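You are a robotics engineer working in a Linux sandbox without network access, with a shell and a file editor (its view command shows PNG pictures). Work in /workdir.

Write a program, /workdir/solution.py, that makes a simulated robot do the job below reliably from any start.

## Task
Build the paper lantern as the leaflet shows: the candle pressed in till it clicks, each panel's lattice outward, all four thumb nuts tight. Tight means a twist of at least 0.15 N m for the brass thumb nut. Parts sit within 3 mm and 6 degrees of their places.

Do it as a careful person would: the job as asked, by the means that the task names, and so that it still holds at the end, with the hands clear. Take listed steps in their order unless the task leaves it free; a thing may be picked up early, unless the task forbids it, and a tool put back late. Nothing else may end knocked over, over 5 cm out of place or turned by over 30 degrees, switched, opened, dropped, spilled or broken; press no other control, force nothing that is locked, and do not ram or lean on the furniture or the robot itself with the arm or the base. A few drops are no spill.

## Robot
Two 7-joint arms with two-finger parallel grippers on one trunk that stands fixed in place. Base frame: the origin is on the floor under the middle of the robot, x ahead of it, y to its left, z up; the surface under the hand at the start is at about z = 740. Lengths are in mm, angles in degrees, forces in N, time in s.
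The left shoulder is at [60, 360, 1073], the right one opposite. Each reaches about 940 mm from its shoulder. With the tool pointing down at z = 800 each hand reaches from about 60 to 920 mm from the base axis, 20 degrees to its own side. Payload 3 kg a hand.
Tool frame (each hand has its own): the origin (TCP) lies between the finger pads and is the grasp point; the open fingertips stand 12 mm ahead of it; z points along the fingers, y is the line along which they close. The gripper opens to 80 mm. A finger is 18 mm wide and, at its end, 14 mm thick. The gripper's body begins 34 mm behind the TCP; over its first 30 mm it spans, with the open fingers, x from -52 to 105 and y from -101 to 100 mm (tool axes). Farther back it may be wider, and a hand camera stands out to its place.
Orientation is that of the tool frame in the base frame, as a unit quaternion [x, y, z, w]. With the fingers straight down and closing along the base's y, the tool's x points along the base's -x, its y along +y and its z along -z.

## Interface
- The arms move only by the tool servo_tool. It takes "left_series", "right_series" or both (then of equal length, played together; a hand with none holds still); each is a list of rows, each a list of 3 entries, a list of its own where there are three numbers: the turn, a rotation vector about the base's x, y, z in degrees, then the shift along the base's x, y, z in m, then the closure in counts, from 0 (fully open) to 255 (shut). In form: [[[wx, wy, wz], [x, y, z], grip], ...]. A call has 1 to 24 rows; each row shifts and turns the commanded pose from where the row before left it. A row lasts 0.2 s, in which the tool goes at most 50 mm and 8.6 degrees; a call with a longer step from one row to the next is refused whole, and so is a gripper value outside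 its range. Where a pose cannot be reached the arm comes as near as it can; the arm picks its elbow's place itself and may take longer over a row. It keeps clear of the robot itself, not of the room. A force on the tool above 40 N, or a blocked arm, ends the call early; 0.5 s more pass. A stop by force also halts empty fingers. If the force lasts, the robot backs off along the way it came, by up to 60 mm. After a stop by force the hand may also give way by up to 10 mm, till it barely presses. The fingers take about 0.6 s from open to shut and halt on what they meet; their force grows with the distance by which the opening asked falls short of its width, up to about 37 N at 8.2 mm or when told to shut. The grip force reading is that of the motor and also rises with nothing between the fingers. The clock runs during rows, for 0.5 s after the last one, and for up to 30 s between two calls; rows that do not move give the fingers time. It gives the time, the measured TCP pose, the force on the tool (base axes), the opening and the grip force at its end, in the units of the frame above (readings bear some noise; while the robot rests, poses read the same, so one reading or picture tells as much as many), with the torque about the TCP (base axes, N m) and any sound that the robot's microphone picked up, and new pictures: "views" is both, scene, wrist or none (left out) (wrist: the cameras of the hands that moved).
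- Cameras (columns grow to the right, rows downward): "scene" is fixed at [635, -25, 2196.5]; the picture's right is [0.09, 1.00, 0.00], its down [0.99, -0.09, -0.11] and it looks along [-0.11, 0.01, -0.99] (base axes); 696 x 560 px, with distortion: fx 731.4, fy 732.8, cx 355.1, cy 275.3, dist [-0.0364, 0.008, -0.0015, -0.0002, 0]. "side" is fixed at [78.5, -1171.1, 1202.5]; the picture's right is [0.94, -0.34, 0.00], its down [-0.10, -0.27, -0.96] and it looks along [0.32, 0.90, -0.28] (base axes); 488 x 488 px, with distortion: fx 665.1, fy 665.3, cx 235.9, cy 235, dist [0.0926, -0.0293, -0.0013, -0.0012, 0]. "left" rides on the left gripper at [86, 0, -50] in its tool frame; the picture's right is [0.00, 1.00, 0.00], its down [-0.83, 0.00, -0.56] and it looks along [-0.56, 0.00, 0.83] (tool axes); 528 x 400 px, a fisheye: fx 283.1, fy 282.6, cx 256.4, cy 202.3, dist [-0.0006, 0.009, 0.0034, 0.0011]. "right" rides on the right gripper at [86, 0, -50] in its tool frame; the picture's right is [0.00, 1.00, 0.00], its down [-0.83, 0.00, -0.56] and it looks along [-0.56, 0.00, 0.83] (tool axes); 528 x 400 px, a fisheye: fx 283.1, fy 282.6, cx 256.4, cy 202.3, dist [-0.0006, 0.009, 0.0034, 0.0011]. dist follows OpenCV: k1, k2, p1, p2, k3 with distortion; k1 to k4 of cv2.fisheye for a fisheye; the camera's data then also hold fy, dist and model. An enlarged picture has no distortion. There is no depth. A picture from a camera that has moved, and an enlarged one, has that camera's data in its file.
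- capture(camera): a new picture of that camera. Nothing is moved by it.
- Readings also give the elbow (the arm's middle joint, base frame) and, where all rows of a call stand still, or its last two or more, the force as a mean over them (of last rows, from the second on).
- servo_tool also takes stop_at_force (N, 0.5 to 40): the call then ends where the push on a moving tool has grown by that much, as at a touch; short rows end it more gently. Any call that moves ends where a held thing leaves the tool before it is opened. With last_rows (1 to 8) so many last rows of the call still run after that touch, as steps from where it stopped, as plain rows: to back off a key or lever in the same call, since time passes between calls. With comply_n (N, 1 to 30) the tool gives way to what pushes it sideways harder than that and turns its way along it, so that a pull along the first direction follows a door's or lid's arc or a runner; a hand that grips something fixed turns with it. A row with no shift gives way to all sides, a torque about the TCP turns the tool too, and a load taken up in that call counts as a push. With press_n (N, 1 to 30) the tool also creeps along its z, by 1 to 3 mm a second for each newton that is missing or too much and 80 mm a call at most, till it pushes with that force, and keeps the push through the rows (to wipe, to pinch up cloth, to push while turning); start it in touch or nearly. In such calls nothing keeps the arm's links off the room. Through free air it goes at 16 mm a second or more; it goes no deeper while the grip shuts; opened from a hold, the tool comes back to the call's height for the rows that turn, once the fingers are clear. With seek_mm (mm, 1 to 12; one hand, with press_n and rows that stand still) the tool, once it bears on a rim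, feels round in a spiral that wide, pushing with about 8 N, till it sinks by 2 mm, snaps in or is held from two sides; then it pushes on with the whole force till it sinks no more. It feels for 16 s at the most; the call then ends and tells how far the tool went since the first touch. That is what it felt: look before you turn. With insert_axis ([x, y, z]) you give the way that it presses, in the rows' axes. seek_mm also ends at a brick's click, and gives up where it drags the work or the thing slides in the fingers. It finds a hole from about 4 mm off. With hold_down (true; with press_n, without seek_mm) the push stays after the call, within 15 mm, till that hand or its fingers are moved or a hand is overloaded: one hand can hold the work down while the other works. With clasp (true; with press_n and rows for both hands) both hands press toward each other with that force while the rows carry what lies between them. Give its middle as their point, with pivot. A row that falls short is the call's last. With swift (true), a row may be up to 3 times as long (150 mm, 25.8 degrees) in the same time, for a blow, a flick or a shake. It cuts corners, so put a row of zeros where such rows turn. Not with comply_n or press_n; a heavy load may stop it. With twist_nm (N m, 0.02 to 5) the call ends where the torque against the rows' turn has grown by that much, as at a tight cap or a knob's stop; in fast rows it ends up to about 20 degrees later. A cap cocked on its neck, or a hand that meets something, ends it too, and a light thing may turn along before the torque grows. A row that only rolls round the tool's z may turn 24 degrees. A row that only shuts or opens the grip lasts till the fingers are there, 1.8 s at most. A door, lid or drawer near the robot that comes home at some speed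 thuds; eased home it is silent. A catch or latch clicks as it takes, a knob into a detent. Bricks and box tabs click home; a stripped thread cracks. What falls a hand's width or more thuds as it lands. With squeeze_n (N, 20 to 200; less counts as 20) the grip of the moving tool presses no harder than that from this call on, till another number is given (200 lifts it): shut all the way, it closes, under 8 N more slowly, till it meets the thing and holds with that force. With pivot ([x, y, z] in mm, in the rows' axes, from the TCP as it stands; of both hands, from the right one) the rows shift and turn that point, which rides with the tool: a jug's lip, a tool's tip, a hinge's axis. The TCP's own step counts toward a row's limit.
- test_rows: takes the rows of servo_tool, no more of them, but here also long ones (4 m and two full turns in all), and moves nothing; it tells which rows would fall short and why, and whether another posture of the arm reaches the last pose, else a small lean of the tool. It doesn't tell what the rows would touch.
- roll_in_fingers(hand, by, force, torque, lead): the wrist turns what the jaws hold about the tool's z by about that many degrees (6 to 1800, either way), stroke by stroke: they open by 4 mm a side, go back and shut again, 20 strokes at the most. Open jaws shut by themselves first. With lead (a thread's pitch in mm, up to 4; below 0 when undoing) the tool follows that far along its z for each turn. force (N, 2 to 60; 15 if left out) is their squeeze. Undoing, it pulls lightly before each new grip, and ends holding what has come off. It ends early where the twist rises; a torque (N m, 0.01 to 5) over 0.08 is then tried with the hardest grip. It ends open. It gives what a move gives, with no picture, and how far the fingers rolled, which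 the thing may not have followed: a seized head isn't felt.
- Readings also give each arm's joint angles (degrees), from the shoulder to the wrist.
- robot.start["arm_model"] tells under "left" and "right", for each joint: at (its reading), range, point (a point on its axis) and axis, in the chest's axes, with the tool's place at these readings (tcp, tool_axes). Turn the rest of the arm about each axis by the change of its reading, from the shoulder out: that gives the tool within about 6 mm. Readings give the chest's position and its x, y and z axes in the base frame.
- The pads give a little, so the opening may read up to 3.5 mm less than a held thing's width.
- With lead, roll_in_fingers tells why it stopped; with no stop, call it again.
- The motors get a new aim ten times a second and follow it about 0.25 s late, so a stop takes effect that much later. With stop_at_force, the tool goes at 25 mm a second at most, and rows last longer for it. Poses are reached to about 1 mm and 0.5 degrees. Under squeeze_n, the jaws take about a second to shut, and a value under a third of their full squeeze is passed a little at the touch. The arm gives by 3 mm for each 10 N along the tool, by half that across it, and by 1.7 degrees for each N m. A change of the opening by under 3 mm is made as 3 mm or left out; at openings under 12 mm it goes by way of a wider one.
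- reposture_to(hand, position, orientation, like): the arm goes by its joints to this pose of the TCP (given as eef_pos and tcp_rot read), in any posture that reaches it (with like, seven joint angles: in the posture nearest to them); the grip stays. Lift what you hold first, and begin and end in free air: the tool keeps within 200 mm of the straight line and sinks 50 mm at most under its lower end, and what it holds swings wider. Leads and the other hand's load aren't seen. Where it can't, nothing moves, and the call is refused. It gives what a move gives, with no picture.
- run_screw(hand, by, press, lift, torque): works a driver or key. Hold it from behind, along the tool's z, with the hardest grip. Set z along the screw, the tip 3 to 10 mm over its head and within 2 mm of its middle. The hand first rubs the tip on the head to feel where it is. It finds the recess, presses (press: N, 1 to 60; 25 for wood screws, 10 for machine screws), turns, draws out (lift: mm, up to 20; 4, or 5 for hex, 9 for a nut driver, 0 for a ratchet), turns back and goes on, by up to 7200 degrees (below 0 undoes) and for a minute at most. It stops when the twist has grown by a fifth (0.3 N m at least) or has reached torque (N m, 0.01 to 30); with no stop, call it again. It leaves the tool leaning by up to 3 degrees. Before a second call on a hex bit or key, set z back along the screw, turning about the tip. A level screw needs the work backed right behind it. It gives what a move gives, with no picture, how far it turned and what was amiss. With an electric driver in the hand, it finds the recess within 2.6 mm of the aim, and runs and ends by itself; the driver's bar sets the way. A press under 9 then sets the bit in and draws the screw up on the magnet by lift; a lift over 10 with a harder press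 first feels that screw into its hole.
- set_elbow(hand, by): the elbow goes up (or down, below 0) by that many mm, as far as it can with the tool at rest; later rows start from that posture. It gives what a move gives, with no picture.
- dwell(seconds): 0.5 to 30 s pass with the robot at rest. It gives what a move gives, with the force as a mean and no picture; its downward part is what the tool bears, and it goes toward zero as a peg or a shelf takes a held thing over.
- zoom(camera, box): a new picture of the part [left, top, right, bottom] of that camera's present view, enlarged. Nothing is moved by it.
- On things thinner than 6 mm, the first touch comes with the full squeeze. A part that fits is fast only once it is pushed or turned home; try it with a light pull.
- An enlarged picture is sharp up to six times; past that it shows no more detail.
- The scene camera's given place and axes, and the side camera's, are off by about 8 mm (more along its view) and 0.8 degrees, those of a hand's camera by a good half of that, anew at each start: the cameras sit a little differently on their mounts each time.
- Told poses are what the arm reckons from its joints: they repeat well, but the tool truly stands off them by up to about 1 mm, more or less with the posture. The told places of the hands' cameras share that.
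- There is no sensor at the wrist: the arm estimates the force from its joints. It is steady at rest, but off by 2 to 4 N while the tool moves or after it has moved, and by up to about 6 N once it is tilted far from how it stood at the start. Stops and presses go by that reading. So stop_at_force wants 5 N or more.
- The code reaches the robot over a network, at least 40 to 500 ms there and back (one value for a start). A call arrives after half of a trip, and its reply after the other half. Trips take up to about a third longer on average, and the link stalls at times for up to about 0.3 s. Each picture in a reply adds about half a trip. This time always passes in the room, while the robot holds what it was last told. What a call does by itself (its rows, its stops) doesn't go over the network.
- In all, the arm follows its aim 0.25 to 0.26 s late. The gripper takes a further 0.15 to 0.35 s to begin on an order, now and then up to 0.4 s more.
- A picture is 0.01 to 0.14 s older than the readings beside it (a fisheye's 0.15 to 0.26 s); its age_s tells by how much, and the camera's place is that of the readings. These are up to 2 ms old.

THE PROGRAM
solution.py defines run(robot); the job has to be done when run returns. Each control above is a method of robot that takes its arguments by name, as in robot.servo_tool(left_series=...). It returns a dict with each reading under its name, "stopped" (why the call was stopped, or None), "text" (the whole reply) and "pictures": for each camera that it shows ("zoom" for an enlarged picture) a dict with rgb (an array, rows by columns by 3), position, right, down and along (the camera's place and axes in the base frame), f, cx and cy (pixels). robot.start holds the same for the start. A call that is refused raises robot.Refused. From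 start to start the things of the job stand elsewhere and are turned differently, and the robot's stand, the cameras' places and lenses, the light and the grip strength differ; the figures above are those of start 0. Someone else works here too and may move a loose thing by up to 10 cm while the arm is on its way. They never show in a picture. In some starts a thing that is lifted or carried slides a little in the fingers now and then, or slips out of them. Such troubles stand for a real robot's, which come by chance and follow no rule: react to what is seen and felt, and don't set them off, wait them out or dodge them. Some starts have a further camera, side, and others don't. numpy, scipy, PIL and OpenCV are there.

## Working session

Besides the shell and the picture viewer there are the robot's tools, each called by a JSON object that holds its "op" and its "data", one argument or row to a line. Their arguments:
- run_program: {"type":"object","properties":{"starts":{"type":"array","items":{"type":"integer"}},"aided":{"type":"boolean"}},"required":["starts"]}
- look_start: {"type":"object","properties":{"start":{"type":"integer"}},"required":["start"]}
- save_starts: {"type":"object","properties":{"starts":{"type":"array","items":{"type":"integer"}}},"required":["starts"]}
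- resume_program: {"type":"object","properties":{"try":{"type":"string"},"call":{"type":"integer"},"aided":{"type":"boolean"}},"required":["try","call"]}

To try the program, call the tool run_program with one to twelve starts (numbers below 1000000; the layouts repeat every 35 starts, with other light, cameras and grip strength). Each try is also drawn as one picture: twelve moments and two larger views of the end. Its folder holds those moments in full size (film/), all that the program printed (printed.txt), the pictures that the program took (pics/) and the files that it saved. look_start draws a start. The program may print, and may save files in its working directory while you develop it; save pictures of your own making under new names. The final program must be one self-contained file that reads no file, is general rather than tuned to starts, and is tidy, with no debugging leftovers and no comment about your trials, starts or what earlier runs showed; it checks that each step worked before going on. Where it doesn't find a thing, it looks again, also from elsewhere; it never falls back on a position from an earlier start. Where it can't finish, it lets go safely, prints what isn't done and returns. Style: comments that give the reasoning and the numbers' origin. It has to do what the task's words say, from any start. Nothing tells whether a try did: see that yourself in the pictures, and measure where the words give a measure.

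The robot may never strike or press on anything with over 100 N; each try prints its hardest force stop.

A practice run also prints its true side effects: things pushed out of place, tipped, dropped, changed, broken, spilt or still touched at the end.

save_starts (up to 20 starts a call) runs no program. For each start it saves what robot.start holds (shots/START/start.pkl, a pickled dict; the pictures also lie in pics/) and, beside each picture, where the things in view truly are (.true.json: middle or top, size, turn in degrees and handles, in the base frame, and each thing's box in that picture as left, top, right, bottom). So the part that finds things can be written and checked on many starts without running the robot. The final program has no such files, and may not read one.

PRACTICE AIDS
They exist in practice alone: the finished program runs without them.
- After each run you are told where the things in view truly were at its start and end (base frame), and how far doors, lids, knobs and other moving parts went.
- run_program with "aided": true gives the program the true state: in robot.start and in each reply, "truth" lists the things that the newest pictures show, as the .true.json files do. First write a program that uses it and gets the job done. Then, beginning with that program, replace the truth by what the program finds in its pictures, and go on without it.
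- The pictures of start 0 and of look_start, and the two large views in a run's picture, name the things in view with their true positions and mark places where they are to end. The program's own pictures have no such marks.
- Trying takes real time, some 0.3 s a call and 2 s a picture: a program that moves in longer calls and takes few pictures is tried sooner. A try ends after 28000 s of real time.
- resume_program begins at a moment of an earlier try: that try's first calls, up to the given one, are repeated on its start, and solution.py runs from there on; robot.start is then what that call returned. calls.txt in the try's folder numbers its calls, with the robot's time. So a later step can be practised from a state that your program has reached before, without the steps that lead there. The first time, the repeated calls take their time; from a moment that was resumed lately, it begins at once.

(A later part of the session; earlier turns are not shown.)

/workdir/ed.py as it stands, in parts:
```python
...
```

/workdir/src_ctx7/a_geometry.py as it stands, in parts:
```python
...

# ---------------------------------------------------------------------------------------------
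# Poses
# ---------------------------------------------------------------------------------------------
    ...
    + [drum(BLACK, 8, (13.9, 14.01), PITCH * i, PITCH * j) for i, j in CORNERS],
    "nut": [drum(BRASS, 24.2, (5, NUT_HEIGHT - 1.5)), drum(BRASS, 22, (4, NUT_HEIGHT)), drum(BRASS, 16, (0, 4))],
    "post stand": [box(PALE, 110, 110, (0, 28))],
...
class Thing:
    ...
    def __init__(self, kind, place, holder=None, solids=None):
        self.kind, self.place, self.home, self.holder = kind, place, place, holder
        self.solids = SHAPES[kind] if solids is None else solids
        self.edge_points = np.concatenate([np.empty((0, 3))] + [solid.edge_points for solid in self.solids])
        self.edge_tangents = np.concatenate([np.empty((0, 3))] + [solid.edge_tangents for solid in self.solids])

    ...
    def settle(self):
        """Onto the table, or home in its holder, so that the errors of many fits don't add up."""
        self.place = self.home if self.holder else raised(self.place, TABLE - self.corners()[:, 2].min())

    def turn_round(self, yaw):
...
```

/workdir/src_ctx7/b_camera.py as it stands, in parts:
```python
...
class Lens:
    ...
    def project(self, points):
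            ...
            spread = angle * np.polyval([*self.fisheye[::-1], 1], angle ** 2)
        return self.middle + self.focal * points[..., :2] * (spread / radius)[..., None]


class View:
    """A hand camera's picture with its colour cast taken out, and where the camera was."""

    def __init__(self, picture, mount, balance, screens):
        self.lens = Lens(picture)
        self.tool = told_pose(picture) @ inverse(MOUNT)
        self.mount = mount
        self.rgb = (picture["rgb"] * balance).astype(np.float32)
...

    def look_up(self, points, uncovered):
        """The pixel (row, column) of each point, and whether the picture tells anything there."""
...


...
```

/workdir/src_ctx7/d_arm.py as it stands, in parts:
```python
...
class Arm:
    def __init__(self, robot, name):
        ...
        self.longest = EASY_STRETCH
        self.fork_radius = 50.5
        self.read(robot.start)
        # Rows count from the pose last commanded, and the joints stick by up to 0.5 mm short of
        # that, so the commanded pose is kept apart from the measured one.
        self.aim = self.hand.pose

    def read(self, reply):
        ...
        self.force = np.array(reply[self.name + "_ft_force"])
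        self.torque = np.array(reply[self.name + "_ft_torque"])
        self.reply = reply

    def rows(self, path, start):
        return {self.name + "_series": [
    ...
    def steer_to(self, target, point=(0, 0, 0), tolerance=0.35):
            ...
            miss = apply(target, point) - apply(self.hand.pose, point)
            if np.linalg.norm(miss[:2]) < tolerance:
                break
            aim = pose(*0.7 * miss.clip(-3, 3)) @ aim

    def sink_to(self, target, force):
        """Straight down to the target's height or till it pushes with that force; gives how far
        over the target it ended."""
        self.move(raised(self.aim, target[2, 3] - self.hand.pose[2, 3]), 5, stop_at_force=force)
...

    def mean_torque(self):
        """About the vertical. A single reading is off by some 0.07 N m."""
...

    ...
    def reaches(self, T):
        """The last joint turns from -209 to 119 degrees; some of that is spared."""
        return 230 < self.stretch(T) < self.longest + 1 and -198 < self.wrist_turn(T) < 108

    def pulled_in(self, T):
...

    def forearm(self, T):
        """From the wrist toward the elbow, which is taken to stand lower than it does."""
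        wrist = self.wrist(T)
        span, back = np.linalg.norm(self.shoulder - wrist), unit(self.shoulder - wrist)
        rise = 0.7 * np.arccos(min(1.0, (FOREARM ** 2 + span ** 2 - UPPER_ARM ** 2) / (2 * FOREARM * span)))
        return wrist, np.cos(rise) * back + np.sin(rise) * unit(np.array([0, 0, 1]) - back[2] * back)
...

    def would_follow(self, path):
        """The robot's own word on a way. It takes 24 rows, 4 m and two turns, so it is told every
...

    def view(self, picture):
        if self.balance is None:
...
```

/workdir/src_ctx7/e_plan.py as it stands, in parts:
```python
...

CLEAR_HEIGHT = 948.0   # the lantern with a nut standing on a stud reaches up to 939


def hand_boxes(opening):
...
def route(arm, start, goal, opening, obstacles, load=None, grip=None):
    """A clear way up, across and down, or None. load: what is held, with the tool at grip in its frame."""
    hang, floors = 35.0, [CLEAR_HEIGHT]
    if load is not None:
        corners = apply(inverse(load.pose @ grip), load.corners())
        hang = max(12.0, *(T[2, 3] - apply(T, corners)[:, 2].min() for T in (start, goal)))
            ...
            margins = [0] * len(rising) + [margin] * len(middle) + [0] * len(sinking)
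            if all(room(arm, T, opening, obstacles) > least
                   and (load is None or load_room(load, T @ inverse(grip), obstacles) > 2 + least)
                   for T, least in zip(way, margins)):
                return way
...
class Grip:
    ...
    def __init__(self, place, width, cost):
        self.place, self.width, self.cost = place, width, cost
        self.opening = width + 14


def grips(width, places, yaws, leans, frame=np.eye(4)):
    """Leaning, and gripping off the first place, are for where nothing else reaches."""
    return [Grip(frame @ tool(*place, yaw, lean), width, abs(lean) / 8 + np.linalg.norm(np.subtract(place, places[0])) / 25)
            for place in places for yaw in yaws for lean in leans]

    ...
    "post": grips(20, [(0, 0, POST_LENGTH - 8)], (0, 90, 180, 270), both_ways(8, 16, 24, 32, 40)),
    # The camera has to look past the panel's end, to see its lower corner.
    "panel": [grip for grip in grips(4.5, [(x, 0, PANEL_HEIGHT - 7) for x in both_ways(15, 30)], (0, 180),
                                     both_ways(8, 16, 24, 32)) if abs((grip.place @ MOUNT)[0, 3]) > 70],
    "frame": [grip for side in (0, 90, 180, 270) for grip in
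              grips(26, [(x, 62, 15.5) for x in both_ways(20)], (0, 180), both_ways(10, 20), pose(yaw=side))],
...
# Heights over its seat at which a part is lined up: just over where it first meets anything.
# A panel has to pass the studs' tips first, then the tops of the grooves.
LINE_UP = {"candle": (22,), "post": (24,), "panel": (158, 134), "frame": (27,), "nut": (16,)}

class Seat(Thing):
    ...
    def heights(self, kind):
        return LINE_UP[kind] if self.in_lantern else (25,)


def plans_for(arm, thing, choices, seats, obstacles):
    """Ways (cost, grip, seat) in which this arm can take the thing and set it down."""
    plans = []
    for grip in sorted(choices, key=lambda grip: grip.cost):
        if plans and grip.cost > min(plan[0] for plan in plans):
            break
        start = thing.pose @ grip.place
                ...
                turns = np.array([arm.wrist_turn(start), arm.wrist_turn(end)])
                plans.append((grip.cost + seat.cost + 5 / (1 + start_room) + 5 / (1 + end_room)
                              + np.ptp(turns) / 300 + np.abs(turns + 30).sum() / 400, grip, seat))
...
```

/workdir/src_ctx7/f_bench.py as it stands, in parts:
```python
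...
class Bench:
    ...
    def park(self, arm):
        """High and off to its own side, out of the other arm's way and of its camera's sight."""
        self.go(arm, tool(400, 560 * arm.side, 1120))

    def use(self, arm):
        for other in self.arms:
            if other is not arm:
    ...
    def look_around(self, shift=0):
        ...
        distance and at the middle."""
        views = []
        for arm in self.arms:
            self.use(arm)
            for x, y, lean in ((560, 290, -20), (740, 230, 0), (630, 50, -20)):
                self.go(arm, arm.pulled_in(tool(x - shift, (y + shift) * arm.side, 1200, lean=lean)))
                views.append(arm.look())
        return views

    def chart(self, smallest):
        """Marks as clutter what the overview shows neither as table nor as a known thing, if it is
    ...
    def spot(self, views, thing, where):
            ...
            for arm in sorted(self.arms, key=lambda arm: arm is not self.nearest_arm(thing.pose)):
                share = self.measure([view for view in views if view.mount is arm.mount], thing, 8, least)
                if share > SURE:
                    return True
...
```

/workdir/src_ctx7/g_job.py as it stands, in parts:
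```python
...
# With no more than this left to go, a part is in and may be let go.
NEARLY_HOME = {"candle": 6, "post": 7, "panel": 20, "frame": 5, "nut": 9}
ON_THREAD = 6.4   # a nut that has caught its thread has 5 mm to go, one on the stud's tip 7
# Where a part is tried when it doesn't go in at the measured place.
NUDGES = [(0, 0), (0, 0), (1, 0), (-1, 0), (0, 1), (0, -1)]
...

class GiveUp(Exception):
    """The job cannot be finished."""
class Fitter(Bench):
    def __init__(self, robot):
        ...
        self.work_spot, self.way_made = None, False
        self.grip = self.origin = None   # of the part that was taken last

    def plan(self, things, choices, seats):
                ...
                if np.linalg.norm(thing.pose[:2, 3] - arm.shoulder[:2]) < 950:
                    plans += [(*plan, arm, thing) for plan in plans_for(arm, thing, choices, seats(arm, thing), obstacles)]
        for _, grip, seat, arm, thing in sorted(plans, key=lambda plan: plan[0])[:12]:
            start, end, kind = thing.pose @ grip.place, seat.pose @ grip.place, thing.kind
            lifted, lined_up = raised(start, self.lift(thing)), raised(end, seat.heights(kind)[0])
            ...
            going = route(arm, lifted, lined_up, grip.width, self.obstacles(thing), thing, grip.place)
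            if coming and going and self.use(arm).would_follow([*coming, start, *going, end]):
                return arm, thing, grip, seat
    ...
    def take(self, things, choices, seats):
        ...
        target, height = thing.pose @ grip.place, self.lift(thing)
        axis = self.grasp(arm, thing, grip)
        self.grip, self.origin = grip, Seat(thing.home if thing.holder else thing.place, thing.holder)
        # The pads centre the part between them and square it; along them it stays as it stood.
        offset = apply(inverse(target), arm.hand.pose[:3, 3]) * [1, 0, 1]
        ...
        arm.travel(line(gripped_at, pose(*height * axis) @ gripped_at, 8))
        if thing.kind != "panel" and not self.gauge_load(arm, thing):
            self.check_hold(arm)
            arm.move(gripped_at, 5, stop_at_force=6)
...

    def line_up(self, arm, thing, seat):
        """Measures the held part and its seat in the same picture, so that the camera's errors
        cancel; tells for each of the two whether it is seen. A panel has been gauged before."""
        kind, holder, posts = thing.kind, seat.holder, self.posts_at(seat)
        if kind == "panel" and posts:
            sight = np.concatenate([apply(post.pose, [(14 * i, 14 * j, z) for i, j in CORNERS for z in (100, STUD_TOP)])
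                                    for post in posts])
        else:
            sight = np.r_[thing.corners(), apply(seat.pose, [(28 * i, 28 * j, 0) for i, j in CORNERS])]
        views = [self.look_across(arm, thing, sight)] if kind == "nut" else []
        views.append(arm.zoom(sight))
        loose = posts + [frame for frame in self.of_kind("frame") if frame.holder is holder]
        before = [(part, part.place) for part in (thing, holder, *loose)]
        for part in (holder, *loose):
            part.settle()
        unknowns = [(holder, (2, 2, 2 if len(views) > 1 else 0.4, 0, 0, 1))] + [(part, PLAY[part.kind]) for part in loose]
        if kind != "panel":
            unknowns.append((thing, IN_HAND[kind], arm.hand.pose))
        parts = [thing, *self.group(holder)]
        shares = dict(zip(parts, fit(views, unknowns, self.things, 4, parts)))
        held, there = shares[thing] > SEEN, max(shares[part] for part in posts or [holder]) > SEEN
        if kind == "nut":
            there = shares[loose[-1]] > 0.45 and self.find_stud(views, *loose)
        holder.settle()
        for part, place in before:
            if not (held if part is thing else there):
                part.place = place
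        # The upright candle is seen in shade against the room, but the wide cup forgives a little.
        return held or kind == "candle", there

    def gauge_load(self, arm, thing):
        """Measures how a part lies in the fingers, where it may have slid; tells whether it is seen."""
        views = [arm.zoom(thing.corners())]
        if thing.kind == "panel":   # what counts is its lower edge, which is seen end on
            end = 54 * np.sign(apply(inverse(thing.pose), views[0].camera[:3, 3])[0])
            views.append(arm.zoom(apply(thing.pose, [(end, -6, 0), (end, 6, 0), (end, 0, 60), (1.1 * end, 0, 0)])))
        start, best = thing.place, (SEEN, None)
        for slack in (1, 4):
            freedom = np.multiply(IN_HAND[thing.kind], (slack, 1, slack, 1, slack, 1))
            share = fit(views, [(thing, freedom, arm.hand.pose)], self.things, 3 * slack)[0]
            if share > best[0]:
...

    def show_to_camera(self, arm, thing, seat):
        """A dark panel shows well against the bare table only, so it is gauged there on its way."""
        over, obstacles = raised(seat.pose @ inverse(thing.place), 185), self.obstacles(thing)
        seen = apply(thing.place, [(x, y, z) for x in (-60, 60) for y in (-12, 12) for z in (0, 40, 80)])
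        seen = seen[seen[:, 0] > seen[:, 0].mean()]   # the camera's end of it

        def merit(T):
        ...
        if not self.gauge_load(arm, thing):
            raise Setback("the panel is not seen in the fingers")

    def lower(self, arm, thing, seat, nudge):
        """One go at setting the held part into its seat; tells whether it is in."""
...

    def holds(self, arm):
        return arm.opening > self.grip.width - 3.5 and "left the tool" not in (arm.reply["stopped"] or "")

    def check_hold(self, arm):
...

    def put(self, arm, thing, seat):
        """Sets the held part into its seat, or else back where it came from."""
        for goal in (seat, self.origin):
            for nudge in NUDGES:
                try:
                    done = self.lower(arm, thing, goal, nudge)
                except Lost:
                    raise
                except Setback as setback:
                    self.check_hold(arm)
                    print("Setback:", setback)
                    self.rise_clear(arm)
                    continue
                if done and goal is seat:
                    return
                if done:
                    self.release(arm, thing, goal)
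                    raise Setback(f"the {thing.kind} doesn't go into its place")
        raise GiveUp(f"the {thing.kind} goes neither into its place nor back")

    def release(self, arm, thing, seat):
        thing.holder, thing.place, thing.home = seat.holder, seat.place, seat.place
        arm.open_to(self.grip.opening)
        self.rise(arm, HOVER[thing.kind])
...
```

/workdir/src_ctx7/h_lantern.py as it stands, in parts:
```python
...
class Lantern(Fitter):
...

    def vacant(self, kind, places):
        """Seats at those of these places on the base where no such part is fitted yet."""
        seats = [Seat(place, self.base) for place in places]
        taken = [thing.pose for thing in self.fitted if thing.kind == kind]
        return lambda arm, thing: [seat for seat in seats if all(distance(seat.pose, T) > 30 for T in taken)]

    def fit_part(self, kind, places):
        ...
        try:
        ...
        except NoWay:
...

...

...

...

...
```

```bash
cd /workdir && cat > /tmp/p1.py <<'EOF'
from ed import *
# ---------------- arm
sub('d','''        self.fork_radius = 50.5
        self.read(robot.start)
''','''        self.fork_radius = 50.5
        self.clicked = False                                 # whether a click has been heard yet
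        self.read(robot.start)
        self.easy_posture = self.joints
''')
sub('d','''        self.torque = np.array(reply[self.name + "_ft_torque"])
''','''        self.torque = np.array(reply[self.name + "_ft_torque"])
        self.joints = list(reply[self.name + "_joint angles"])
        self.clicked |= "snap" in (reply.get("heard") or "")
''')
sub('d','''            if np.linalg.norm(miss[:2]) < tolerance:
                break
            aim = pose(*0.7 * miss.clip(-3, 3)) @ aim
''','''            if np.linalg.norm(miss[:2]) < tolerance:
                break
            aim = pose(*0.7 * miss.clip(-3, 3)) @ aim
        if np.linalg.norm(miss) > 5:
            self.aim = self.hand.pose
            raise Setback(f"the {self.name} arm fell short while it lined up")
''')
sub('d','''    def mean_torque(self):''','''    def wound_up(self):
        """With the upper arm upright, the first and third joints can run against each other to their ends."""
        return max(abs(self.joints[0]), abs(self.joints[2])) > 80

    def unwind(self):
        self.read(self.robot.reposture_to(hand=self.name, position=self.aim[:3, 3].tolist(), like=self.easy_posture,
                                          orientation=Rotation.from_matrix(self.aim[:3, :3]).as_quat().tolist()))
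        self.aim = self.hand.pose

    def mean_torque(self):''')
sub('d','''        """The last joint turns from -209 to 119 degrees; some of that is spared."""
        return 230 < self.stretch(T) < self.longest + 1 and -198 < self.wrist_turn(T) < 108
''','''        """The last joint turns from -209 to 119 degrees, and the one before lets the tool point up
        to 33 degrees farther out than the forearm; some of that is spared."""
        if not (230 < self.stretch(T) < self.longest + 1 and -198 < self.wrist_turn(T) < 108):
            return False
        wrist, toward_elbow = self.forearm(T, 1.0)
        return toward_elbow @ unit(wrist - apply(T, (0, 0, -207))) > np.sin(np.radians(-22))
''')
sub('d','''    def forearm(self, T):
        """From the wrist toward the elbow, which is taken to stand lower than it does."""''','''    def forearm(self, T, share=0.7):
        """From the wrist toward the elbow, which is taken to stand at this share of its full height."""''')
sub('d','rise = 0.7 * np.arccos','rise = share * np.arccos')
cut('d','    def would_follow(','    def view(','''    def would_follow(self, *legs):
        """The robot's own word on a way. It takes 24 rows and two full turns, so it is told every
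        few poses of each leg, and the leg's end."""
        step = max(3, 1 + sum(map(len, legs)) // (24 - len(legs)))
        path = [T for leg in legs for T in leg[::-step][::-1]]
        turns = np.cumsum([np.linalg.norm(turn_between(a, b)) for a, b in zip([self.aim, *path], path)])
        verdict = self.robot.test_rows(**self.rows(path[:np.searchsorted(turns, 700)], self.aim))
        return not any("fall short" in key for key in verdict)

''')
# ---------------- plan
sub('e','''            if all(room(arm, T, opening, obstacles) > least
                   and (load is None or load_room(load, T @ inverse(grip), obstacles) > 2 + least)
''','''            if all(room(arm, T, opening, obstacles) > least
                   and (load is None or load_room(load, T @ inverse(grip), obstacles) > 2 + least * slack)
''')
sub('e','''    hang, floors = 35.0, [CLEAR_HEIGHT]
''','''    hang, floors = 35.0, [CLEAR_HEIGHT]
    slack = 2.4 if load is not None and load.kind in SLIDERS else 1
''')
sub('e','''CLEAR_HEIGHT = 948.0   # the lantern with a nut standing on a stud reaches up to 939
''','''CLEAR_HEIGHT = 948.0   # the lantern with a nut standing on a stud reaches up to 939
SLIDERS = ("post", "panel", "candle")   # these can slide some 15 mm in the fingers and still be held
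''')
sub('e','''        self.opening = width + 14
''','''        self.opening = width + 14 if width > 5 else 12.5   # the panels stand close together
''')
sub('e','''def grips(width, places, yaws, leans, frame=np.eye(4)):
    """Leaning, and gripping off the first place, are for where nothing else reaches."""
    return [Grip(frame @ tool(*place, yaw, lean), width, abs(lean) / 8 + np.linalg.norm(np.subtract(place, places[0])) / 25)
''','''def grips(width, places, yaws, leans, frame=np.eye(4), cost=0.0):
    """Leaning, and gripping off the first place, are for where nothing else reaches."""
    return [Grip(frame @ tool(*place, yaw, lean), width,
                 cost + abs(lean) / 8 + np.linalg.norm(np.subtract(place, places[0])) / 25)
''')
cut('e','    # The camera has to look past','    "frame": [grip for side','''    # A deep grip is the safer one. The camera has to look past the panel's end, to see its lower corner.
    "panel": [grip for depth, cost in ((15, 0), (9, 1.5)) for grip in
              grips(4.5, [(x, 0, PANEL_HEIGHT - depth) for x in both_ways(15, 30)], (0, 180), both_ways(8, 16, 24, 32), cost=cost)
              if abs((grip.place @ MOUNT)[0, 3]) > 70],
''')
sub('e','''# A panel has to pass the studs' tips first, then the tops of the grooves.
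LINE_UP = {"candle": (22,), "post": (24,),''','''# A post may have slid; a panel has to pass the studs' tips first, then the tops of the grooves.
LINE_UP = {"candle": (28,), "post": (44, 24),''')
sub('e','''        return LINE_UP[kind] if self.in_lantern else (25,)''','''        return LINE_UP[kind] if self.in_lantern or kind == "post" else (25,)''')
sub('e','''def plans_for(arm, thing, choices, seats, obstacles):
    """Ways (cost, grip, seat) in which this arm can take the thing and set it down."""
    plans = []
    for grip in sorted(choices, key=lambda grip: grip.cost):
        if plans and grip.cost > min(plan[0] for plan in plans):
''','''def plans_for(arm, thing, choices, seats, obstacles, tried):
    """Ways (cost, grip, seat) in which this arm can take the thing and set it down. A grip that has
    been tried on it counts as worse."""
    plans = []
    costs = {grip: grip.cost + 1.2 * tried.count((arm, thing, grip)) for grip in choices}
    for grip in sorted(choices, key=costs.get):
        if plans and costs[grip] > min(plan[0] for plan in plans):
''')
sub('e','plans.append((grip.cost + seat.cost','plans.append((costs[grip] + seat.cost')
# ---------------- bench
sub('f','''        self.go(arm, tool(400, 560 * arm.side, 1120))
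''','''        self.go(arm, tool(400, 560 * arm.side, 1120))
        if arm.wound_up() and self.load(arm) is None:
            arm.unwind()
''')
sub('f','''                share = self.measure([view for view in views if view.mount is arm.mount], thing, 8, least)
''','''                own = [view for view in views if view.mount is arm.mount]
                share = self.measure(own, thing, 8, least) if own else 0
''')
# ---------------- job
sub('g','''NEARLY_HOME = {"candle": 6, "post": 7, "panel": 20, "frame": 5, "nut": 9}
ON_THREAD = 6.4   # a nut that has caught its thread has 5 mm to go, one on the stud's tip 7
''','''NEARLY_HOME = {"candle": 3, "post": 7, "panel": 20, "frame": 5, "nut": 7}
ON_THREAD = 6.4   # a nut that has caught its thread has 5.5 mm to go, one on the stud's tip 7.5
''')
sub('g','''class GiveUp(Exception):''','''class Regrip(Setback):
    """A part lies in the fingers so that it had better be put back and taken anew."""


class GiveUp(Exception):''')
sub('g','''        self.grip = self.origin = None   # of the part that was taken last
''','''        self.grip = self.origin = self.goal = None   # of the part that was taken last
        self.tried = []
''')
sub('g','''                    plans += [(*plan, arm, thing) for plan in plans_for(arm, thing, choices, seats(arm, thing), obstacles)]
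''','''                    plans += [(*plan, arm, thing)
                              for plan in plans_for(arm, thing, choices, seats(arm, thing), obstacles, self.tried)]
''')
sub('g','would_follow([*coming, start, *going, end])','would_follow(coming, [start], going, [raised(end, -4)])')
sub('g','''        axis = self.grasp(arm, thing, grip)
        self.grip, self.origin = grip, Seat(thing.home if thing.holder else thing.place, thing.holder)
''','''        self.tried.append((arm, thing, grip))
        axis = self.grasp(arm, thing, grip)
        self.grip, self.goal, self.origin = grip, seat, Seat(thing.home if thing.holder else thing.place, thing.holder)
''')
sub('g','''        if thing.kind != "panel" and not self.gauge_load(arm, thing):
''','''        middle = thing.middle()
        if thing.kind != "panel" and not (self.gauge_load(arm, thing) and middle[2] - thing.middle()[2] < 5):
''')
cut('g','    def line_up(','    def show_to_camera','''    def line_up(self, arm, thing, seat):
        """Measures the held part and its seat in the same picture, so that the camera's errors
        cancel; tells for each of the two whether it is seen."""
        kind, holder, posts = thing.kind, seat.holder, self.posts_at(seat)
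        # A panel shows badly here, and so does what the camera sees level, in shade against the
        # room: these have been gauged before.
        gauged = kind == "panel" or (arm.aim @ MOUNT)[2, 2] > -0.35
        if kind == "panel" and posts:
            sight = np.concatenate([apply(post.pose, [(14 * i, 14 * j, z) for i, j in CORNERS for z in (100, STUD_TOP)])
                                    for post in posts])
        else:
            sight = np.r_[thing.corners(), apply(seat.pose, [(28 * i, 28 * j, 0) for i, j in CORNERS])]
        views = [self.look_across(arm, thing, sight)] if kind == "nut" else []
        views.append(arm.zoom(sight))
        if kind == "post" and not gauged:
            self.gauge(views, arm, thing)
        loose = posts + [frame for frame in self.of_kind("frame") if frame.holder is holder and frame is not thing]
        before = [(part, part.place) for part in (thing, holder, *loose)]
        for part in (holder, *loose):
            part.settle()
        unknowns = [(holder, (2, 2, 2 if len(views) > 1 else 0.4, 0, 0, 1))] + [(part, PLAY[part.kind]) for part in loose]
        if not gauged:
            unknowns.append((thing, IN_HAND[kind], arm.hand.pose))
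        parts = [thing, *self.group(holder)]
        shares = dict(zip(parts, fit(views, unknowns, self.things, 4, parts)))
        held = shares[thing] > SEEN or (gauged and kind != "panel")
        there = max(shares[part] for part in posts or [holder]) > SEEN
        if kind == "nut":
            there = shares[loose[-1]] > 0.45 and self.find_stud(views, *loose)
        holder.settle()
        for part, place in before:
            if not (held if part is thing else there):
                part.place = place
        return held, there

    def gauge(self, views, arm, thing):
        """Fits a part to how it lies in the fingers, where it may have turned or slid down; gives
        the share of its edges that the views show, or 0 if that is too little."""
        start, best = thing.pose, (0.0, thing.pose)
        wide = np.maximum(IN_HAND[thing.kind], (4, 0, 4, 0, 4 * (thing.kind != "nut"), 0))
        tries = [(0, IN_HAND[thing.kind], 3), (0, wide, 12)]
        for slide, freedom, span in tries + [(slide, wide, 5) for slide in (7, 14, 21) if thing.kind in SLIDERS]:
            thing.pose = raised(start, -slide)
            share = fit(views, [(thing, freedom, arm.hand.pose)], self.things, span)[0]
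            if share > max(SEEN, best[0] + 0.04):
                best = share, thing.pose
            if best[0] > (0.96 if thing.kind in SLIDERS else 0.85):
                break
        thing.pose = best[1]
        return best[0]

    def gauge_load(self, arm, thing):
        """Takes the pictures for that. A panel is tried both ways round as well."""
        views = [arm.zoom(np.r_[thing.corners(), thing.corners() - (0, 0, 18 * (thing.kind in SLIDERS))])]
        if thing.kind != "panel":
            return self.gauge(views, arm, thing)
        end = 54 * np.sign(apply(inverse(thing.pose), views[0].camera[:3, 3])[0])   # its lower edge is seen end on
        views.append(arm.zoom(apply(thing.pose, [(end, -6, -18), (end, 6, -18), (end, 0, 60), (1.1 * end, 0, 0)])))
        share, place = self.gauge(views, arm, thing), thing.place
        if share < 0.92:
            thing.place = place @ pose(yaw=180)
            if self.gauge(views, arm, thing) > share + 0.12:
                self.origin.turn_round(180)
                raise Regrip("the panel's lattice is on its other face")
            thing.place = place
        return share

''')
sub('g','''        """A dark panel shows well against the bare table only, so it is gauged there on its way."""
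        over, obstacles = raised(seat.pose @ inverse(thing.place), 185), self.obstacles(thing)
        seen = apply(thing.place, [(x, y, z) for x in (-60, 60) for y in (-12, 12) for z in (0, 40, 80)])
        seen = seen[seen[:, 0] > seen[:, 0].mean()]   # the camera's end of it
''','''        """Gauges a part against the bare table, where it shows well."""
        over, obstacles = raised(seat.pose @ inverse(thing.place), 190), self.obstacles(thing)
        if thing.kind == "panel":
            seen = apply(thing.place, [(x, y, z) for x in (-60, 60) for y in (-12, 12) for z in (0, 40, 80)])
            seen = seen[seen[:, 0] > seen[:, 0].mean()]   # the camera's end of it
        else:
            over = tool(*over[:2, 3], CLEAR_HEIGHT + 60, tool_yaw(over), -20)
            seen = apply(inverse(arm.hand.pose), thing.corners())
''')
sub('g','''            raise Setback("the panel is not seen in the fingers")
''','''            raise Setback(f"the {thing.kind} is not seen in the fingers")
''')
cut('g','    def lower(','    def holds(','''    def lower(self, arm, thing, seat, nudge, again):
        """One go at setting the held part into its seat; tells whether it is in."""
        kind, heights = thing.kind, seat.heights(thing.kind)
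        if kind == "panel" or (again and (seat.pose @ inverse(thing.place) @ MOUNT)[2, 2] > -0.35):
            self.show_to_camera(arm, thing, seat)
        target = seat.pose @ inverse(thing.place)
        self.go(arm, raised(target, heights[0]))
        for height in heights:
            if height != heights[0] and arm.sink_to(raised(target, height), 6) > 3:
                break
            if seat.holder is not None:
                held, there = self.line_up(arm, thing, seat)
                if not (held and there):
                    arm.travel(line(arm.aim, raised(arm.aim, heights[0] - height), 8))
                    if not there:
                        self.find_again(arm, seat.holder)
                    elif kind != "panel" and not self.gauge_load(arm, thing):
                        raise Setback(f"the {kind} is not seen in the fingers")
                    return False
            target = self.aimed(seat) @ pose(*nudge) @ inverse(thing.place)
            arm.steer_to(raised(target, height), thing.place[:3, 3], 0.35 if seat.holder and height == heights[-1] else 1.2)
        else:
            if self.push_home(arm, thing, seat, target) and self.holds(arm):
                return True
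        self.check_hold(arm)
        arm.travel(line(arm.aim, raised(arm.aim, target[2, 3] + heights[0] - arm.hand.pose[2, 3]), 8))
        return False

    def push_home(self, arm, thing, seat, target):
        """Lowers a part that has been lined up till it bears; tells whether it is in its seat then."""
        kind = thing.kind

        def left(force=6):
            return arm.sink_to(raised(target, -5), force) - 5

        gap = left()
        if not seat.in_lantern:
            return gap < 6 + 16 * (kind == "candle")
        if kind == "candle" and gap > NEARLY_HOME[kind] and not arm.clicked:
            left(16)   # if it has only slid in the fingers, this clicks it in
        elif kind == "nut" and ON_THREAD < gap < 10:
            gap = self.feel_for_stud(arm, left)
        elif kind != "nut" and 4 < gap < LINE_UP[kind][-1] - 9:   # it has entered, but rubs
            gap = left(10)
        return arm.clicked if kind == "candle" and gap > NEARLY_HOME[kind] else gap < NEARLY_HOME[kind]

    def feel_for_stud(self, arm, left):
        """The nut may stand on the stud's tip, beside its hole. It is tried all round in steps so
        small that they do no harm if it has caught the thread after all."""
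        start = arm.aim
        for step in ((1.5, 0), (-1.5, 0), (0, 1.5), (0, -1.5), (0, 0)):
            arm.travel([raised(arm.aim, 2.5), raised(start @ pose(*step), 2.5)])
            gap = left()
            if gap < ON_THREAD:
                break
        return gap

''')
sub('g','''        return arm.opening > self.grip.width - 3.5 and "left the tool" not in (arm.reply["stopped"] or "")
''','''        """A post that has slid may hang by its stud."""
        least = 2.5 if self.load(arm).kind == "post" else self.grip.width - 3.5
        return arm.opening > least and "left the tool" not in (arm.reply["stopped"] or "")
''')
cut('g','    def put(','    def release(','''    def put(self, arm, thing, seat):
        """Sets the held part into its seat, or else back where it came from."""
        for goal in (seat, self.origin):
            for count, nudge in enumerate(NUDGES):
                try:
                    done = self.lower(arm, thing, goal, nudge, count > 0)
                except Lost:
                    raise
                except Setback as setback:
                    self.check_hold(arm)
                    print("Setback:", setback)
                    self.rise_clear(arm)
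                    if isinstance(setback, Regrip) and goal is not self.origin:
                        break
                    continue
                if done and goal is seat:
                    return
                if done:
                    self.release(arm, thing, goal)
                    raise Setback(f"the {thing.kind} doesn't go into its place")
        raise GiveUp(f"the {thing.kind} goes neither into its place nor back")

''')
# ---------------- lantern
sub('h','''        """Seats at those of these places on the base where no such part is fitted yet."""
        seats = [Seat(place, self.base) for place in places]
        taken = [thing.pose for thing in self.fitted if thing.kind == kind]
        return lambda arm, thing: [seat for seat in seats if all(distance(seat.pose, T) > 30 for T in taken)]
''','''        """Seats at those of these places in the holder that no other such part takes up."""
        seats = [Seat(place, holder) for place in places]
        return lambda arm, thing: [seat for seat in seats if all(
            distance(seat.pose, other.pose) > 30 for other in self.of_kind(kind) if other.holder is holder and other is not thing)]
''')
sub('h','def vacant(self, kind, places):','def vacant(self, kind, places, holder):')
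sub('h','self.vacant(kind, places))','self.vacant(kind, places, self.base))')
sub('h','''        top = apply(candle.pose, (0, 0, CANDLE_LENGTH))
        touch = tool(*top[:2], top[2] + 12, tool_yaw(arm.aim))
        arm.steer_to(raised(touch, 10), tolerance=1)
        for force in (12, 20, 28, 36):
            arm.sink_to(raised(touch, -16), force)
            if arm.reply.get("heard"):
                self.fitted.append(candle)
                break
        self.rise(arm, 50)
        if candle not in self.fitted:
            raise Setback("the candle did not click")
''','''        if not any(other.clicked for other in self.arms):
            top = apply(candle.pose, (0, 0, CANDLE_LENGTH))
            touch = tool(*top[:2], top[2] + 12, tool_yaw(arm.aim))
            arm.steer_to(raised(touch, 10), tolerance=1)
            for force in (12, 20, 28, 34):
                if not arm.clicked:
                    arm.sink_to(raised(touch, -16), force)
            self.rise(arm, 50)
            if not arm.clicked:
                raise Setback("the candle did not click")
        self.fitted.append(candle)
''')
sub('h','''        for panel in panels:
            turn = lattice_turn([view], panel, self.things) if seen else None
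            if turn is None:
''','''        # A view is judged with the poses that were measured in it.
        turns = [lattice_turn([view], panel, self.things) if seen else None for panel in panels]
        for panel, turn in zip(panels, turns):
            if turn is None:
''')
sub('g','''        views = []
        for lookout in lookouts:
            self.go(arm, arm.lookout(thing.middle(), *lookout))
            views.append(arm.zoom(thing.corners(), 14))
            if not self.measure(views[-1:], thing):
                self.find_again(arm, thing)
                views = []
            turn = judge(views, thing, self.things)
''','''        views = []
        for lookout in lookouts:
            self.go(arm, arm.lookout(thing.middle(), *lookout))
            views = views * (thing.kind == "post") + [arm.zoom(thing.corners(), 14)]   # a post shows two faces at a time
            if not self.measure(views[-1:], thing):
                self.find_again(arm, thing)
                views = []
            turn = judge(views, thing, self.things)
''')
sub('h','self.tighten(arm)','self.tighten(arm, nut)')
cut('h','    def tighten(','    def twist(','''    def tighten(self, arm, nut):
        """The nut stands some seven turns over the frame. Rolling doesn't feel a nut that is tight
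        already, so the twist is measured whenever it may be."""
        for turns in range(2, 16, 2):
            stopped = arm.roll(720, TIGHT)
            if "nothing" in stopped:
                raise Lost("the nut has left its stud")
            self.centre_on(arm, nut, max(7 - turns, 0))
            if (stopped or turns >= 8) and self.twist(arm) > (0.1 if "torque" in stopped and turns > 4 else 0.15):
                return
        raise Setback("the nut doesn't get tight")

    def centre_on(self, arm, nut, height):
        """The hand drifts as it rolls. This brings it back over the nut, which should be about that
        high over the frame, and down to where the nut will end."""
        start = nut.place = raised(pose(*nut.place[:2, 3], NUT_SEAT), height)
        if fit([arm.zoom(nut.corners())], [(nut, (2, 2, 2, 0, 0, 0))], self.things, 5)[0] < SEEN:
            nut.place = start
        target = tool(*nut.pose[:2, 3], TABLE + NUT_SEAT + 17, tool_yaw(arm.aim))
        arm.steer_to(target, tolerance=0.6)

''')
sub('h','''                arm.open_to(min(arm.opening + 14, 80))
            self.rise_clear(arm)
''','''                arm.open_to(min(arm.opening + 14, 80))
            self.rise_clear(arm)
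            if arm.wound_up():
                self.park(arm)
''')
EOF
python3 /tmp/p1.py && grep -n "low = \|sink_to(pose" src/h*.py; sed -n 405,425p runs/034_start21/log.txt | cut -c1-200
```

```text
 433    687   grasp => [0. 0. 1.]
 435    689   fit 1 nut:0.97 | nut(1.3 0.4 -1.2|-0.0 0.0 -0.0) 
 435    689   gauge_load  right nut(486.9 -333.7 763.2|-1.7 -0.3 -0.1) => True
 435    689   > put  right nut(486.9 -333.7 763.2|-1.7 -0.3 -0.1) seat(453.9 136.8 914.0|83.4 0.0 0.0)
 435    689     > lower  right nut(486.9 -333.7 763.2|-1.7 -0.3 -0.1) seat(453.9 136.8 914.0|83.4 0.0 0.0) 0 0
 440    701       fit 2 nut:0.91 post:0.97 frame:0.94 | base(0.4 -1.2 -1.2|-0.2 0.0 0.0) post(0.9 0.6 -1.2|0.7 -0.2 0.1) frame(0.9 -2.1 -1.2|-0.5 0.0 0.0) nut(0.1 0.0 -0.1|-0.0 0.0 -0.0) 
 440    701       fit 2 stud:0.94 | stud(-1.2 -1.0 0.0|0.0 0.0 0.0) 
 440    701       line_up  right nut(451.6 136.4 929.1|82.5 -0.2 -0.2) seat(453.8 135.6 914.0|83.2 0.0 0.0) => True True
 442    704       steer 2 miss [-0.3   0.08  0.35] lag [ 2.04 -0.25  0.39] q7 -22.9 -47 stretch 552
 443    705       touch stopped in row 4 (  F [0.5, -1.9, 1.0] T [-0.01, -0.06, 0.1] o 23.0
 443    705       sink_to right (454.2 134.5 928.1|-81.8 0.0 180.0) 6 => 11.34
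 443    705     lower => True
 443    705   > tighten  right
 444    756     roll None 720.0 6 [453.8, 135.7, 937.9] F [0.5, -1.2, 1.0] T [0.09, 0.15, 0.08] None
 445    757     sink_to right (0.0 0.0 930.0|0.0 0.0 0.0) 6 => 0.00
 446    809     roll None 720.0 6 [454.3, 136.1, 928.4] F [1.6, -1.4, 2.5] T [0.1, 0.02, 0.21] None
 447    861     roll None 720.0 6 [455.1, 136.2, 926.6] F [-0.4, -1.8, 2.6] T [0.12, -0.06, 0.13] None
 448    889     roll the twist at the wrist rose to the torque asked for 290.0 4 [455.5, 136.7, 926.5] F [0.3, -1.2, 2.9] T [0.08, -0.11, 0.09] None
 455    897     shut 22.9 31.2
 465    906     twist  right => 0.21
 465    906   > release  right nut(453.8 135.6 914.0|83.2 0.0 0.0) seat(453.8 135.6 914.0|83.2 0.0 0.0)
```

```bash
cd /workdir && cat > /tmp/p2.py <<'EOF'
from ed import *
sub('h','TABLE + NUT_SEAT + 17, tool_yaw','TABLE + NUT_SEAT + 16, tool_yaw')
sub('g','''            return gap < 6 + 16 * (kind == "candle")
''','''            return gap < 6
''')
sub('g','if self.push_home(arm, thing, seat, target) and self.holds(arm):','if self.push_home(arm, thing, seat, target) and arm.reply["stopped"] and self.holds(arm):')
# ---------------- geometry
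sub('a','''drum(BRASS, 16, (0, 4))],''','''drum(BRASS, 16, (0, 4)),
            drum(BLACK, 6.5, (-0.01, 0.1), spacing=0.7)],''')
sub('a','''        self.solids = SHAPES[kind] if solids is None else solids
''','''        self.aloft = False   # it has come to rest on or against something
        self.solids = SHAPES[kind] if solids is None else solids
''')
sub('a','''        self.place = self.home if self.holder else raised(self.place, TABLE - self.corners()[:, 2].min())
''','''        if self.holder:
            self.place = self.home
        elif not self.aloft:
            self.place = raised(self.place, TABLE - self.corners()[:, 2].min())

    def sit(self, seat):
        self.holder, self.place, self.home, self.aloft = seat.holder, seat.place, seat.place, False
''')
# ---------------- camera
sub('b','''        return self.middle + self.focal * points[..., :2] * (spread / radius)[..., None]
''','''        return self.middle + self.focal * points[..., :2] * (spread / radius)[..., None]

    def rays(self):
        """The direction of each pixel, row after row."""
        flat = (np.indices(self.size).T.reshape(-1, 2) - self.middle) / self.focal
        angles = np.linspace(0, 1.4, 200)
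        spreads = (self.project(np.c_[np.sin(angles), 0 * angles, np.cos(angles)])[:, 0] - self.middle[0]) / self.focal[0]
        angle = np.interp(np.linalg.norm(flat, axis=1), spreads, angles)
        return np.c_[unit(flat) * np.sin(angle)[:, None], np.cos(angle)]
''')
sub('b','''    def look_up(self, points, uncovered):''','''    def surprise(self, things):
        """For each pixel and material, how much likelier that is than what these things would show
        there; and how far off they are."""
        shape = self.rgb.shape[:2]
        expected, reach = cast(self.camera[:3, 3], self.lens.rays() @ self.camera[:3, :3].T, [*things, *self.screens])
        expected, reach = expected.reshape(*shape, 1), reach.reshape(shape)
        return (self.materials - np.take_along_axis(self.materials, expected, -1)) * (expected != HAND), reach

    def look_up(self, points, uncovered):''')
# ---------------- vision
sub('c','''# ---------------------------------------------------------------------------------------------
# Measuring things by their edges''','''def hunt(views, surprises, thing, rest, middle, radius):
    """Moves a fallen thing to where, within that radius, it best explains colours that nothing else
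    does, by breeding from random poses; gives the score, 1 at best. rest: a pose in which it can
    lie on the table; it may also lie higher, or lean."""
    random = np.random.default_rng(0)
    corners = apply(inverse(thing.pose), thing.corners())
    centre = (corners.min(0) + corners.max(0)) / 2
    solids = [solid for solid in thing.solids if solid.material != BLACK]
    points = np.concatenate([0.8 * solid.edge_points + 0.2 * solid.corners.mean(0) for solid in solids]) - centre
    materials = np.concatenate([np.full(len(solid.edge_points), solid.material) for solid in solids])
    chosen = random.permutation(len(points))[:48]
    points, materials, corners = points[chosen], materials[chosen], corners - centre

    def rate(genes):
        """A pose's genes: x, y, height of its lowest corner, yaw, and its lean about x and y."""
        turns = (Rotation.from_rotvec(genes[:, 3:] * (0, 1, 1), degrees=True).as_rotvec()[:, [1, 2, 0]])
        turns = (Rotation.from_rotvec(turns) * Rotation.from_euler("z", genes[:, 3:4], degrees=True)).as_matrix() @ rest[:3, :3]
        places = np.c_[genes[:, :2], TABLE + genes[:, 2] - (turns[:, 2] @ corners.T).min(1)]
        cloud = places[:, None] + points @ turns.transpose(0, 2, 1)
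        scores = -genes[:, 2] / 1500 - np.hypot(genes[:, 4], genes[:, 5]) / 500
        for view, (surprise, reach) in zip(views, surprises):
            rows, columns, shown = view.look_up(cloud, reach > 0)
            shown &= reach[rows, columns] > np.linalg.norm(cloud - view.camera[:3, 3], axis=-1) - 3
            scores += (surprise[rows, columns, materials] * shown).mean(1) / len(views)
        return scores, turns, places

    count = int(np.clip(radius ** 2 / 3, 2000, 30000))
    genes = random.uniform((-radius, -radius, 0, 0, -45, -45), (radius, radius, 190, 360, 45, 45), (count, 6))
    genes[::2, [2, 4, 5]] = 0
    genes[:, :2] += middle[:2]
    if radius < 50:
        genes[:, 2] = (middle[2] - TABLE + (rest[2, :3] @ corners.T).min() + random.normal(0, 8, count)).clip(0)
    for step in np.geomspace(8, 0.4, 20):
        genes = genes[np.argsort(-rate(genes)[0])[:60]]
        genes = np.r_[genes, np.repeat(genes, 6, 0) + random.normal(0, step, (360, 6)) * (random.random((360, 6)) < 0.6)]
        genes[:, 2] = genes[:, 2].clip(0)
    scores, turns, places = rate(genes[:1])
    found = pose(*places[0])
    found[:3, :3] = turns[0]
    thing.pose = found @ pose(*-centre)
    return scores[0]


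# ---------------------------------------------------------------------------------------------
# Measuring things by their edges''')
sub('c','''        turns = (Rotation.from_rotvec(genes[:, 3:] * (0, 1, 1), degrees=True).as_rotvec()[:, [1, 2, 0]])
        turns = (Rotation.from_rotvec(turns) * Rotation.from_euler("z", genes[:, 3:4], degrees=True)).as_matrix() @ rest[:3, :3]
''','''        turns = Rotation.from_euler("zxy", genes[:, 3:], degrees=True).as_matrix() @ rest[:3, :3]
''')
EOF
python3 /tmp/p2.py && ls runs/034_start19/state* runs/034_start69/state* runs/034_start53/state* runs/029_start9/state*; grep -n -A22 "> look_for_dropped" runs/034_start19/log.txt | tail -30 | cut -c1-150; python3 - <<'EOF'
import json,glob
for r in ('034_start19','034_start69','034_start53'):
    L=[]
    for f in sorted(glob.glob(f'/workdir/runs/{r}/pics/*.json'),key=lambda f:int(f.split('/')[-1].split('_')[0])):
        if 'true' in f: continue
        p=json.load(open(f))
        if abs(p['position'][2]-1130)<3: L.append((f.split('/')[-1][:-5],[round(v) for v in p['position'][:2]]))
    print(r,L)
EOF
```

```text
runs/029_start9/state363.pkl
runs/029_start9/state93.pkl
runs/034_start19/state341.pkl
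runs/034_start19/state407.pkl
runs/034_start19/state442.pkl
runs/034_start19/state53.pkl
runs/034_start53/state100.pkl
runs/034_start69/state548.pkl
runs/034_start69/state603.pkl
414- 428    673       fit 2 stud:0.78 | stud(0.1 0.3 0.0|0.0 0.0 0.0) 
415- 428    673       line_up  right nut(366.1 -75.4 929.6|40.8 0.2 -0.1) seat(366.7 -76.0 914.0|41.5 0.0 0.0) => True True
416- 430    676       steer 2 miss [-0.07  0.    0.69] lag [-0.09 -0.3   1.5 ] q7 -43.0 -28 stretch 342
417- 431    677       touch stopped in row 4 (  F [0.5, -0.3, 1.1] T [-0.09, 0.17, -0.1] o 23.1
418- 431    677       sink_to right (366.7 -73.5 927.1|-108.5 0.0 -180.0) 6 => 13.20
419- 433    680       touch stopped in row 3 (  F [0.8, 0.2, 0.9] T [-0.17, 0.33, -0.11] o 23.1
--
434: 442    721   > look_for_dropped  right nut(366.7 -76.0 914.0|41.5 0.0 0.0)
435- 446    726     fit 1 nut:0.00 | nut(0.0 0.0 0.0|-0.0 0.0 0.0) f446_18
436- 446    726     search nut(358.6 -29.9 740.0|-2.7 0.0 0.0) 0.60
437- 446    726     fit 1 nut:0.74 | nut(-0.0 -0.4 -0.0|1.4 0.0 0.0) 
438- 446    726 Traceback (most recent call last):
439-  File "solution.py", line 1904, in fit_nut
440-    self.tighten(arm)
441-    ~~~~~~~~~~~~^^^^^
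442-  File "solution.py", line 2044, in g
443-    try: r=f(*a,**k)
444-           ~^^^^^^^^
445-  File "solution.py", line 1919, in tighten
446-    raise Lost("the nut has left its stud")
447-<run_path>.Lost: the nut has left its stud
448-
449-During handling of the above exception, another exception occurred:
450-
451-Traceback (most recent call last):
452-  File "solution.py", line 2094, in run
453-    try: _run(Spy(robot))
454-         ~~~~^^^^^^^^^^^^
455-  File "solution.py", line 2006, in run
456-    lantern.build()
034_start19 [('000_left', [428, 260]), ('072_right', [402, -128]), ('320_zoom', [527, 124]), ('321_zoom', [528, 124]), ('386_left', [612, 236]), ('397_zoom', [544, -2]), ('398_zoom', [544, -2]), ('456_right', [668, -281]), ('493_right', [304, -134])]
034_start69 [('319_zoom', [450, 267]), ('320_zoom', [450, 267]), ('353_zoom', [512, 251]), ('354_zoom', [512, 251]), ('607_left', [708, 206]), ('664_left', [346, 130])]
034_start53 []
```

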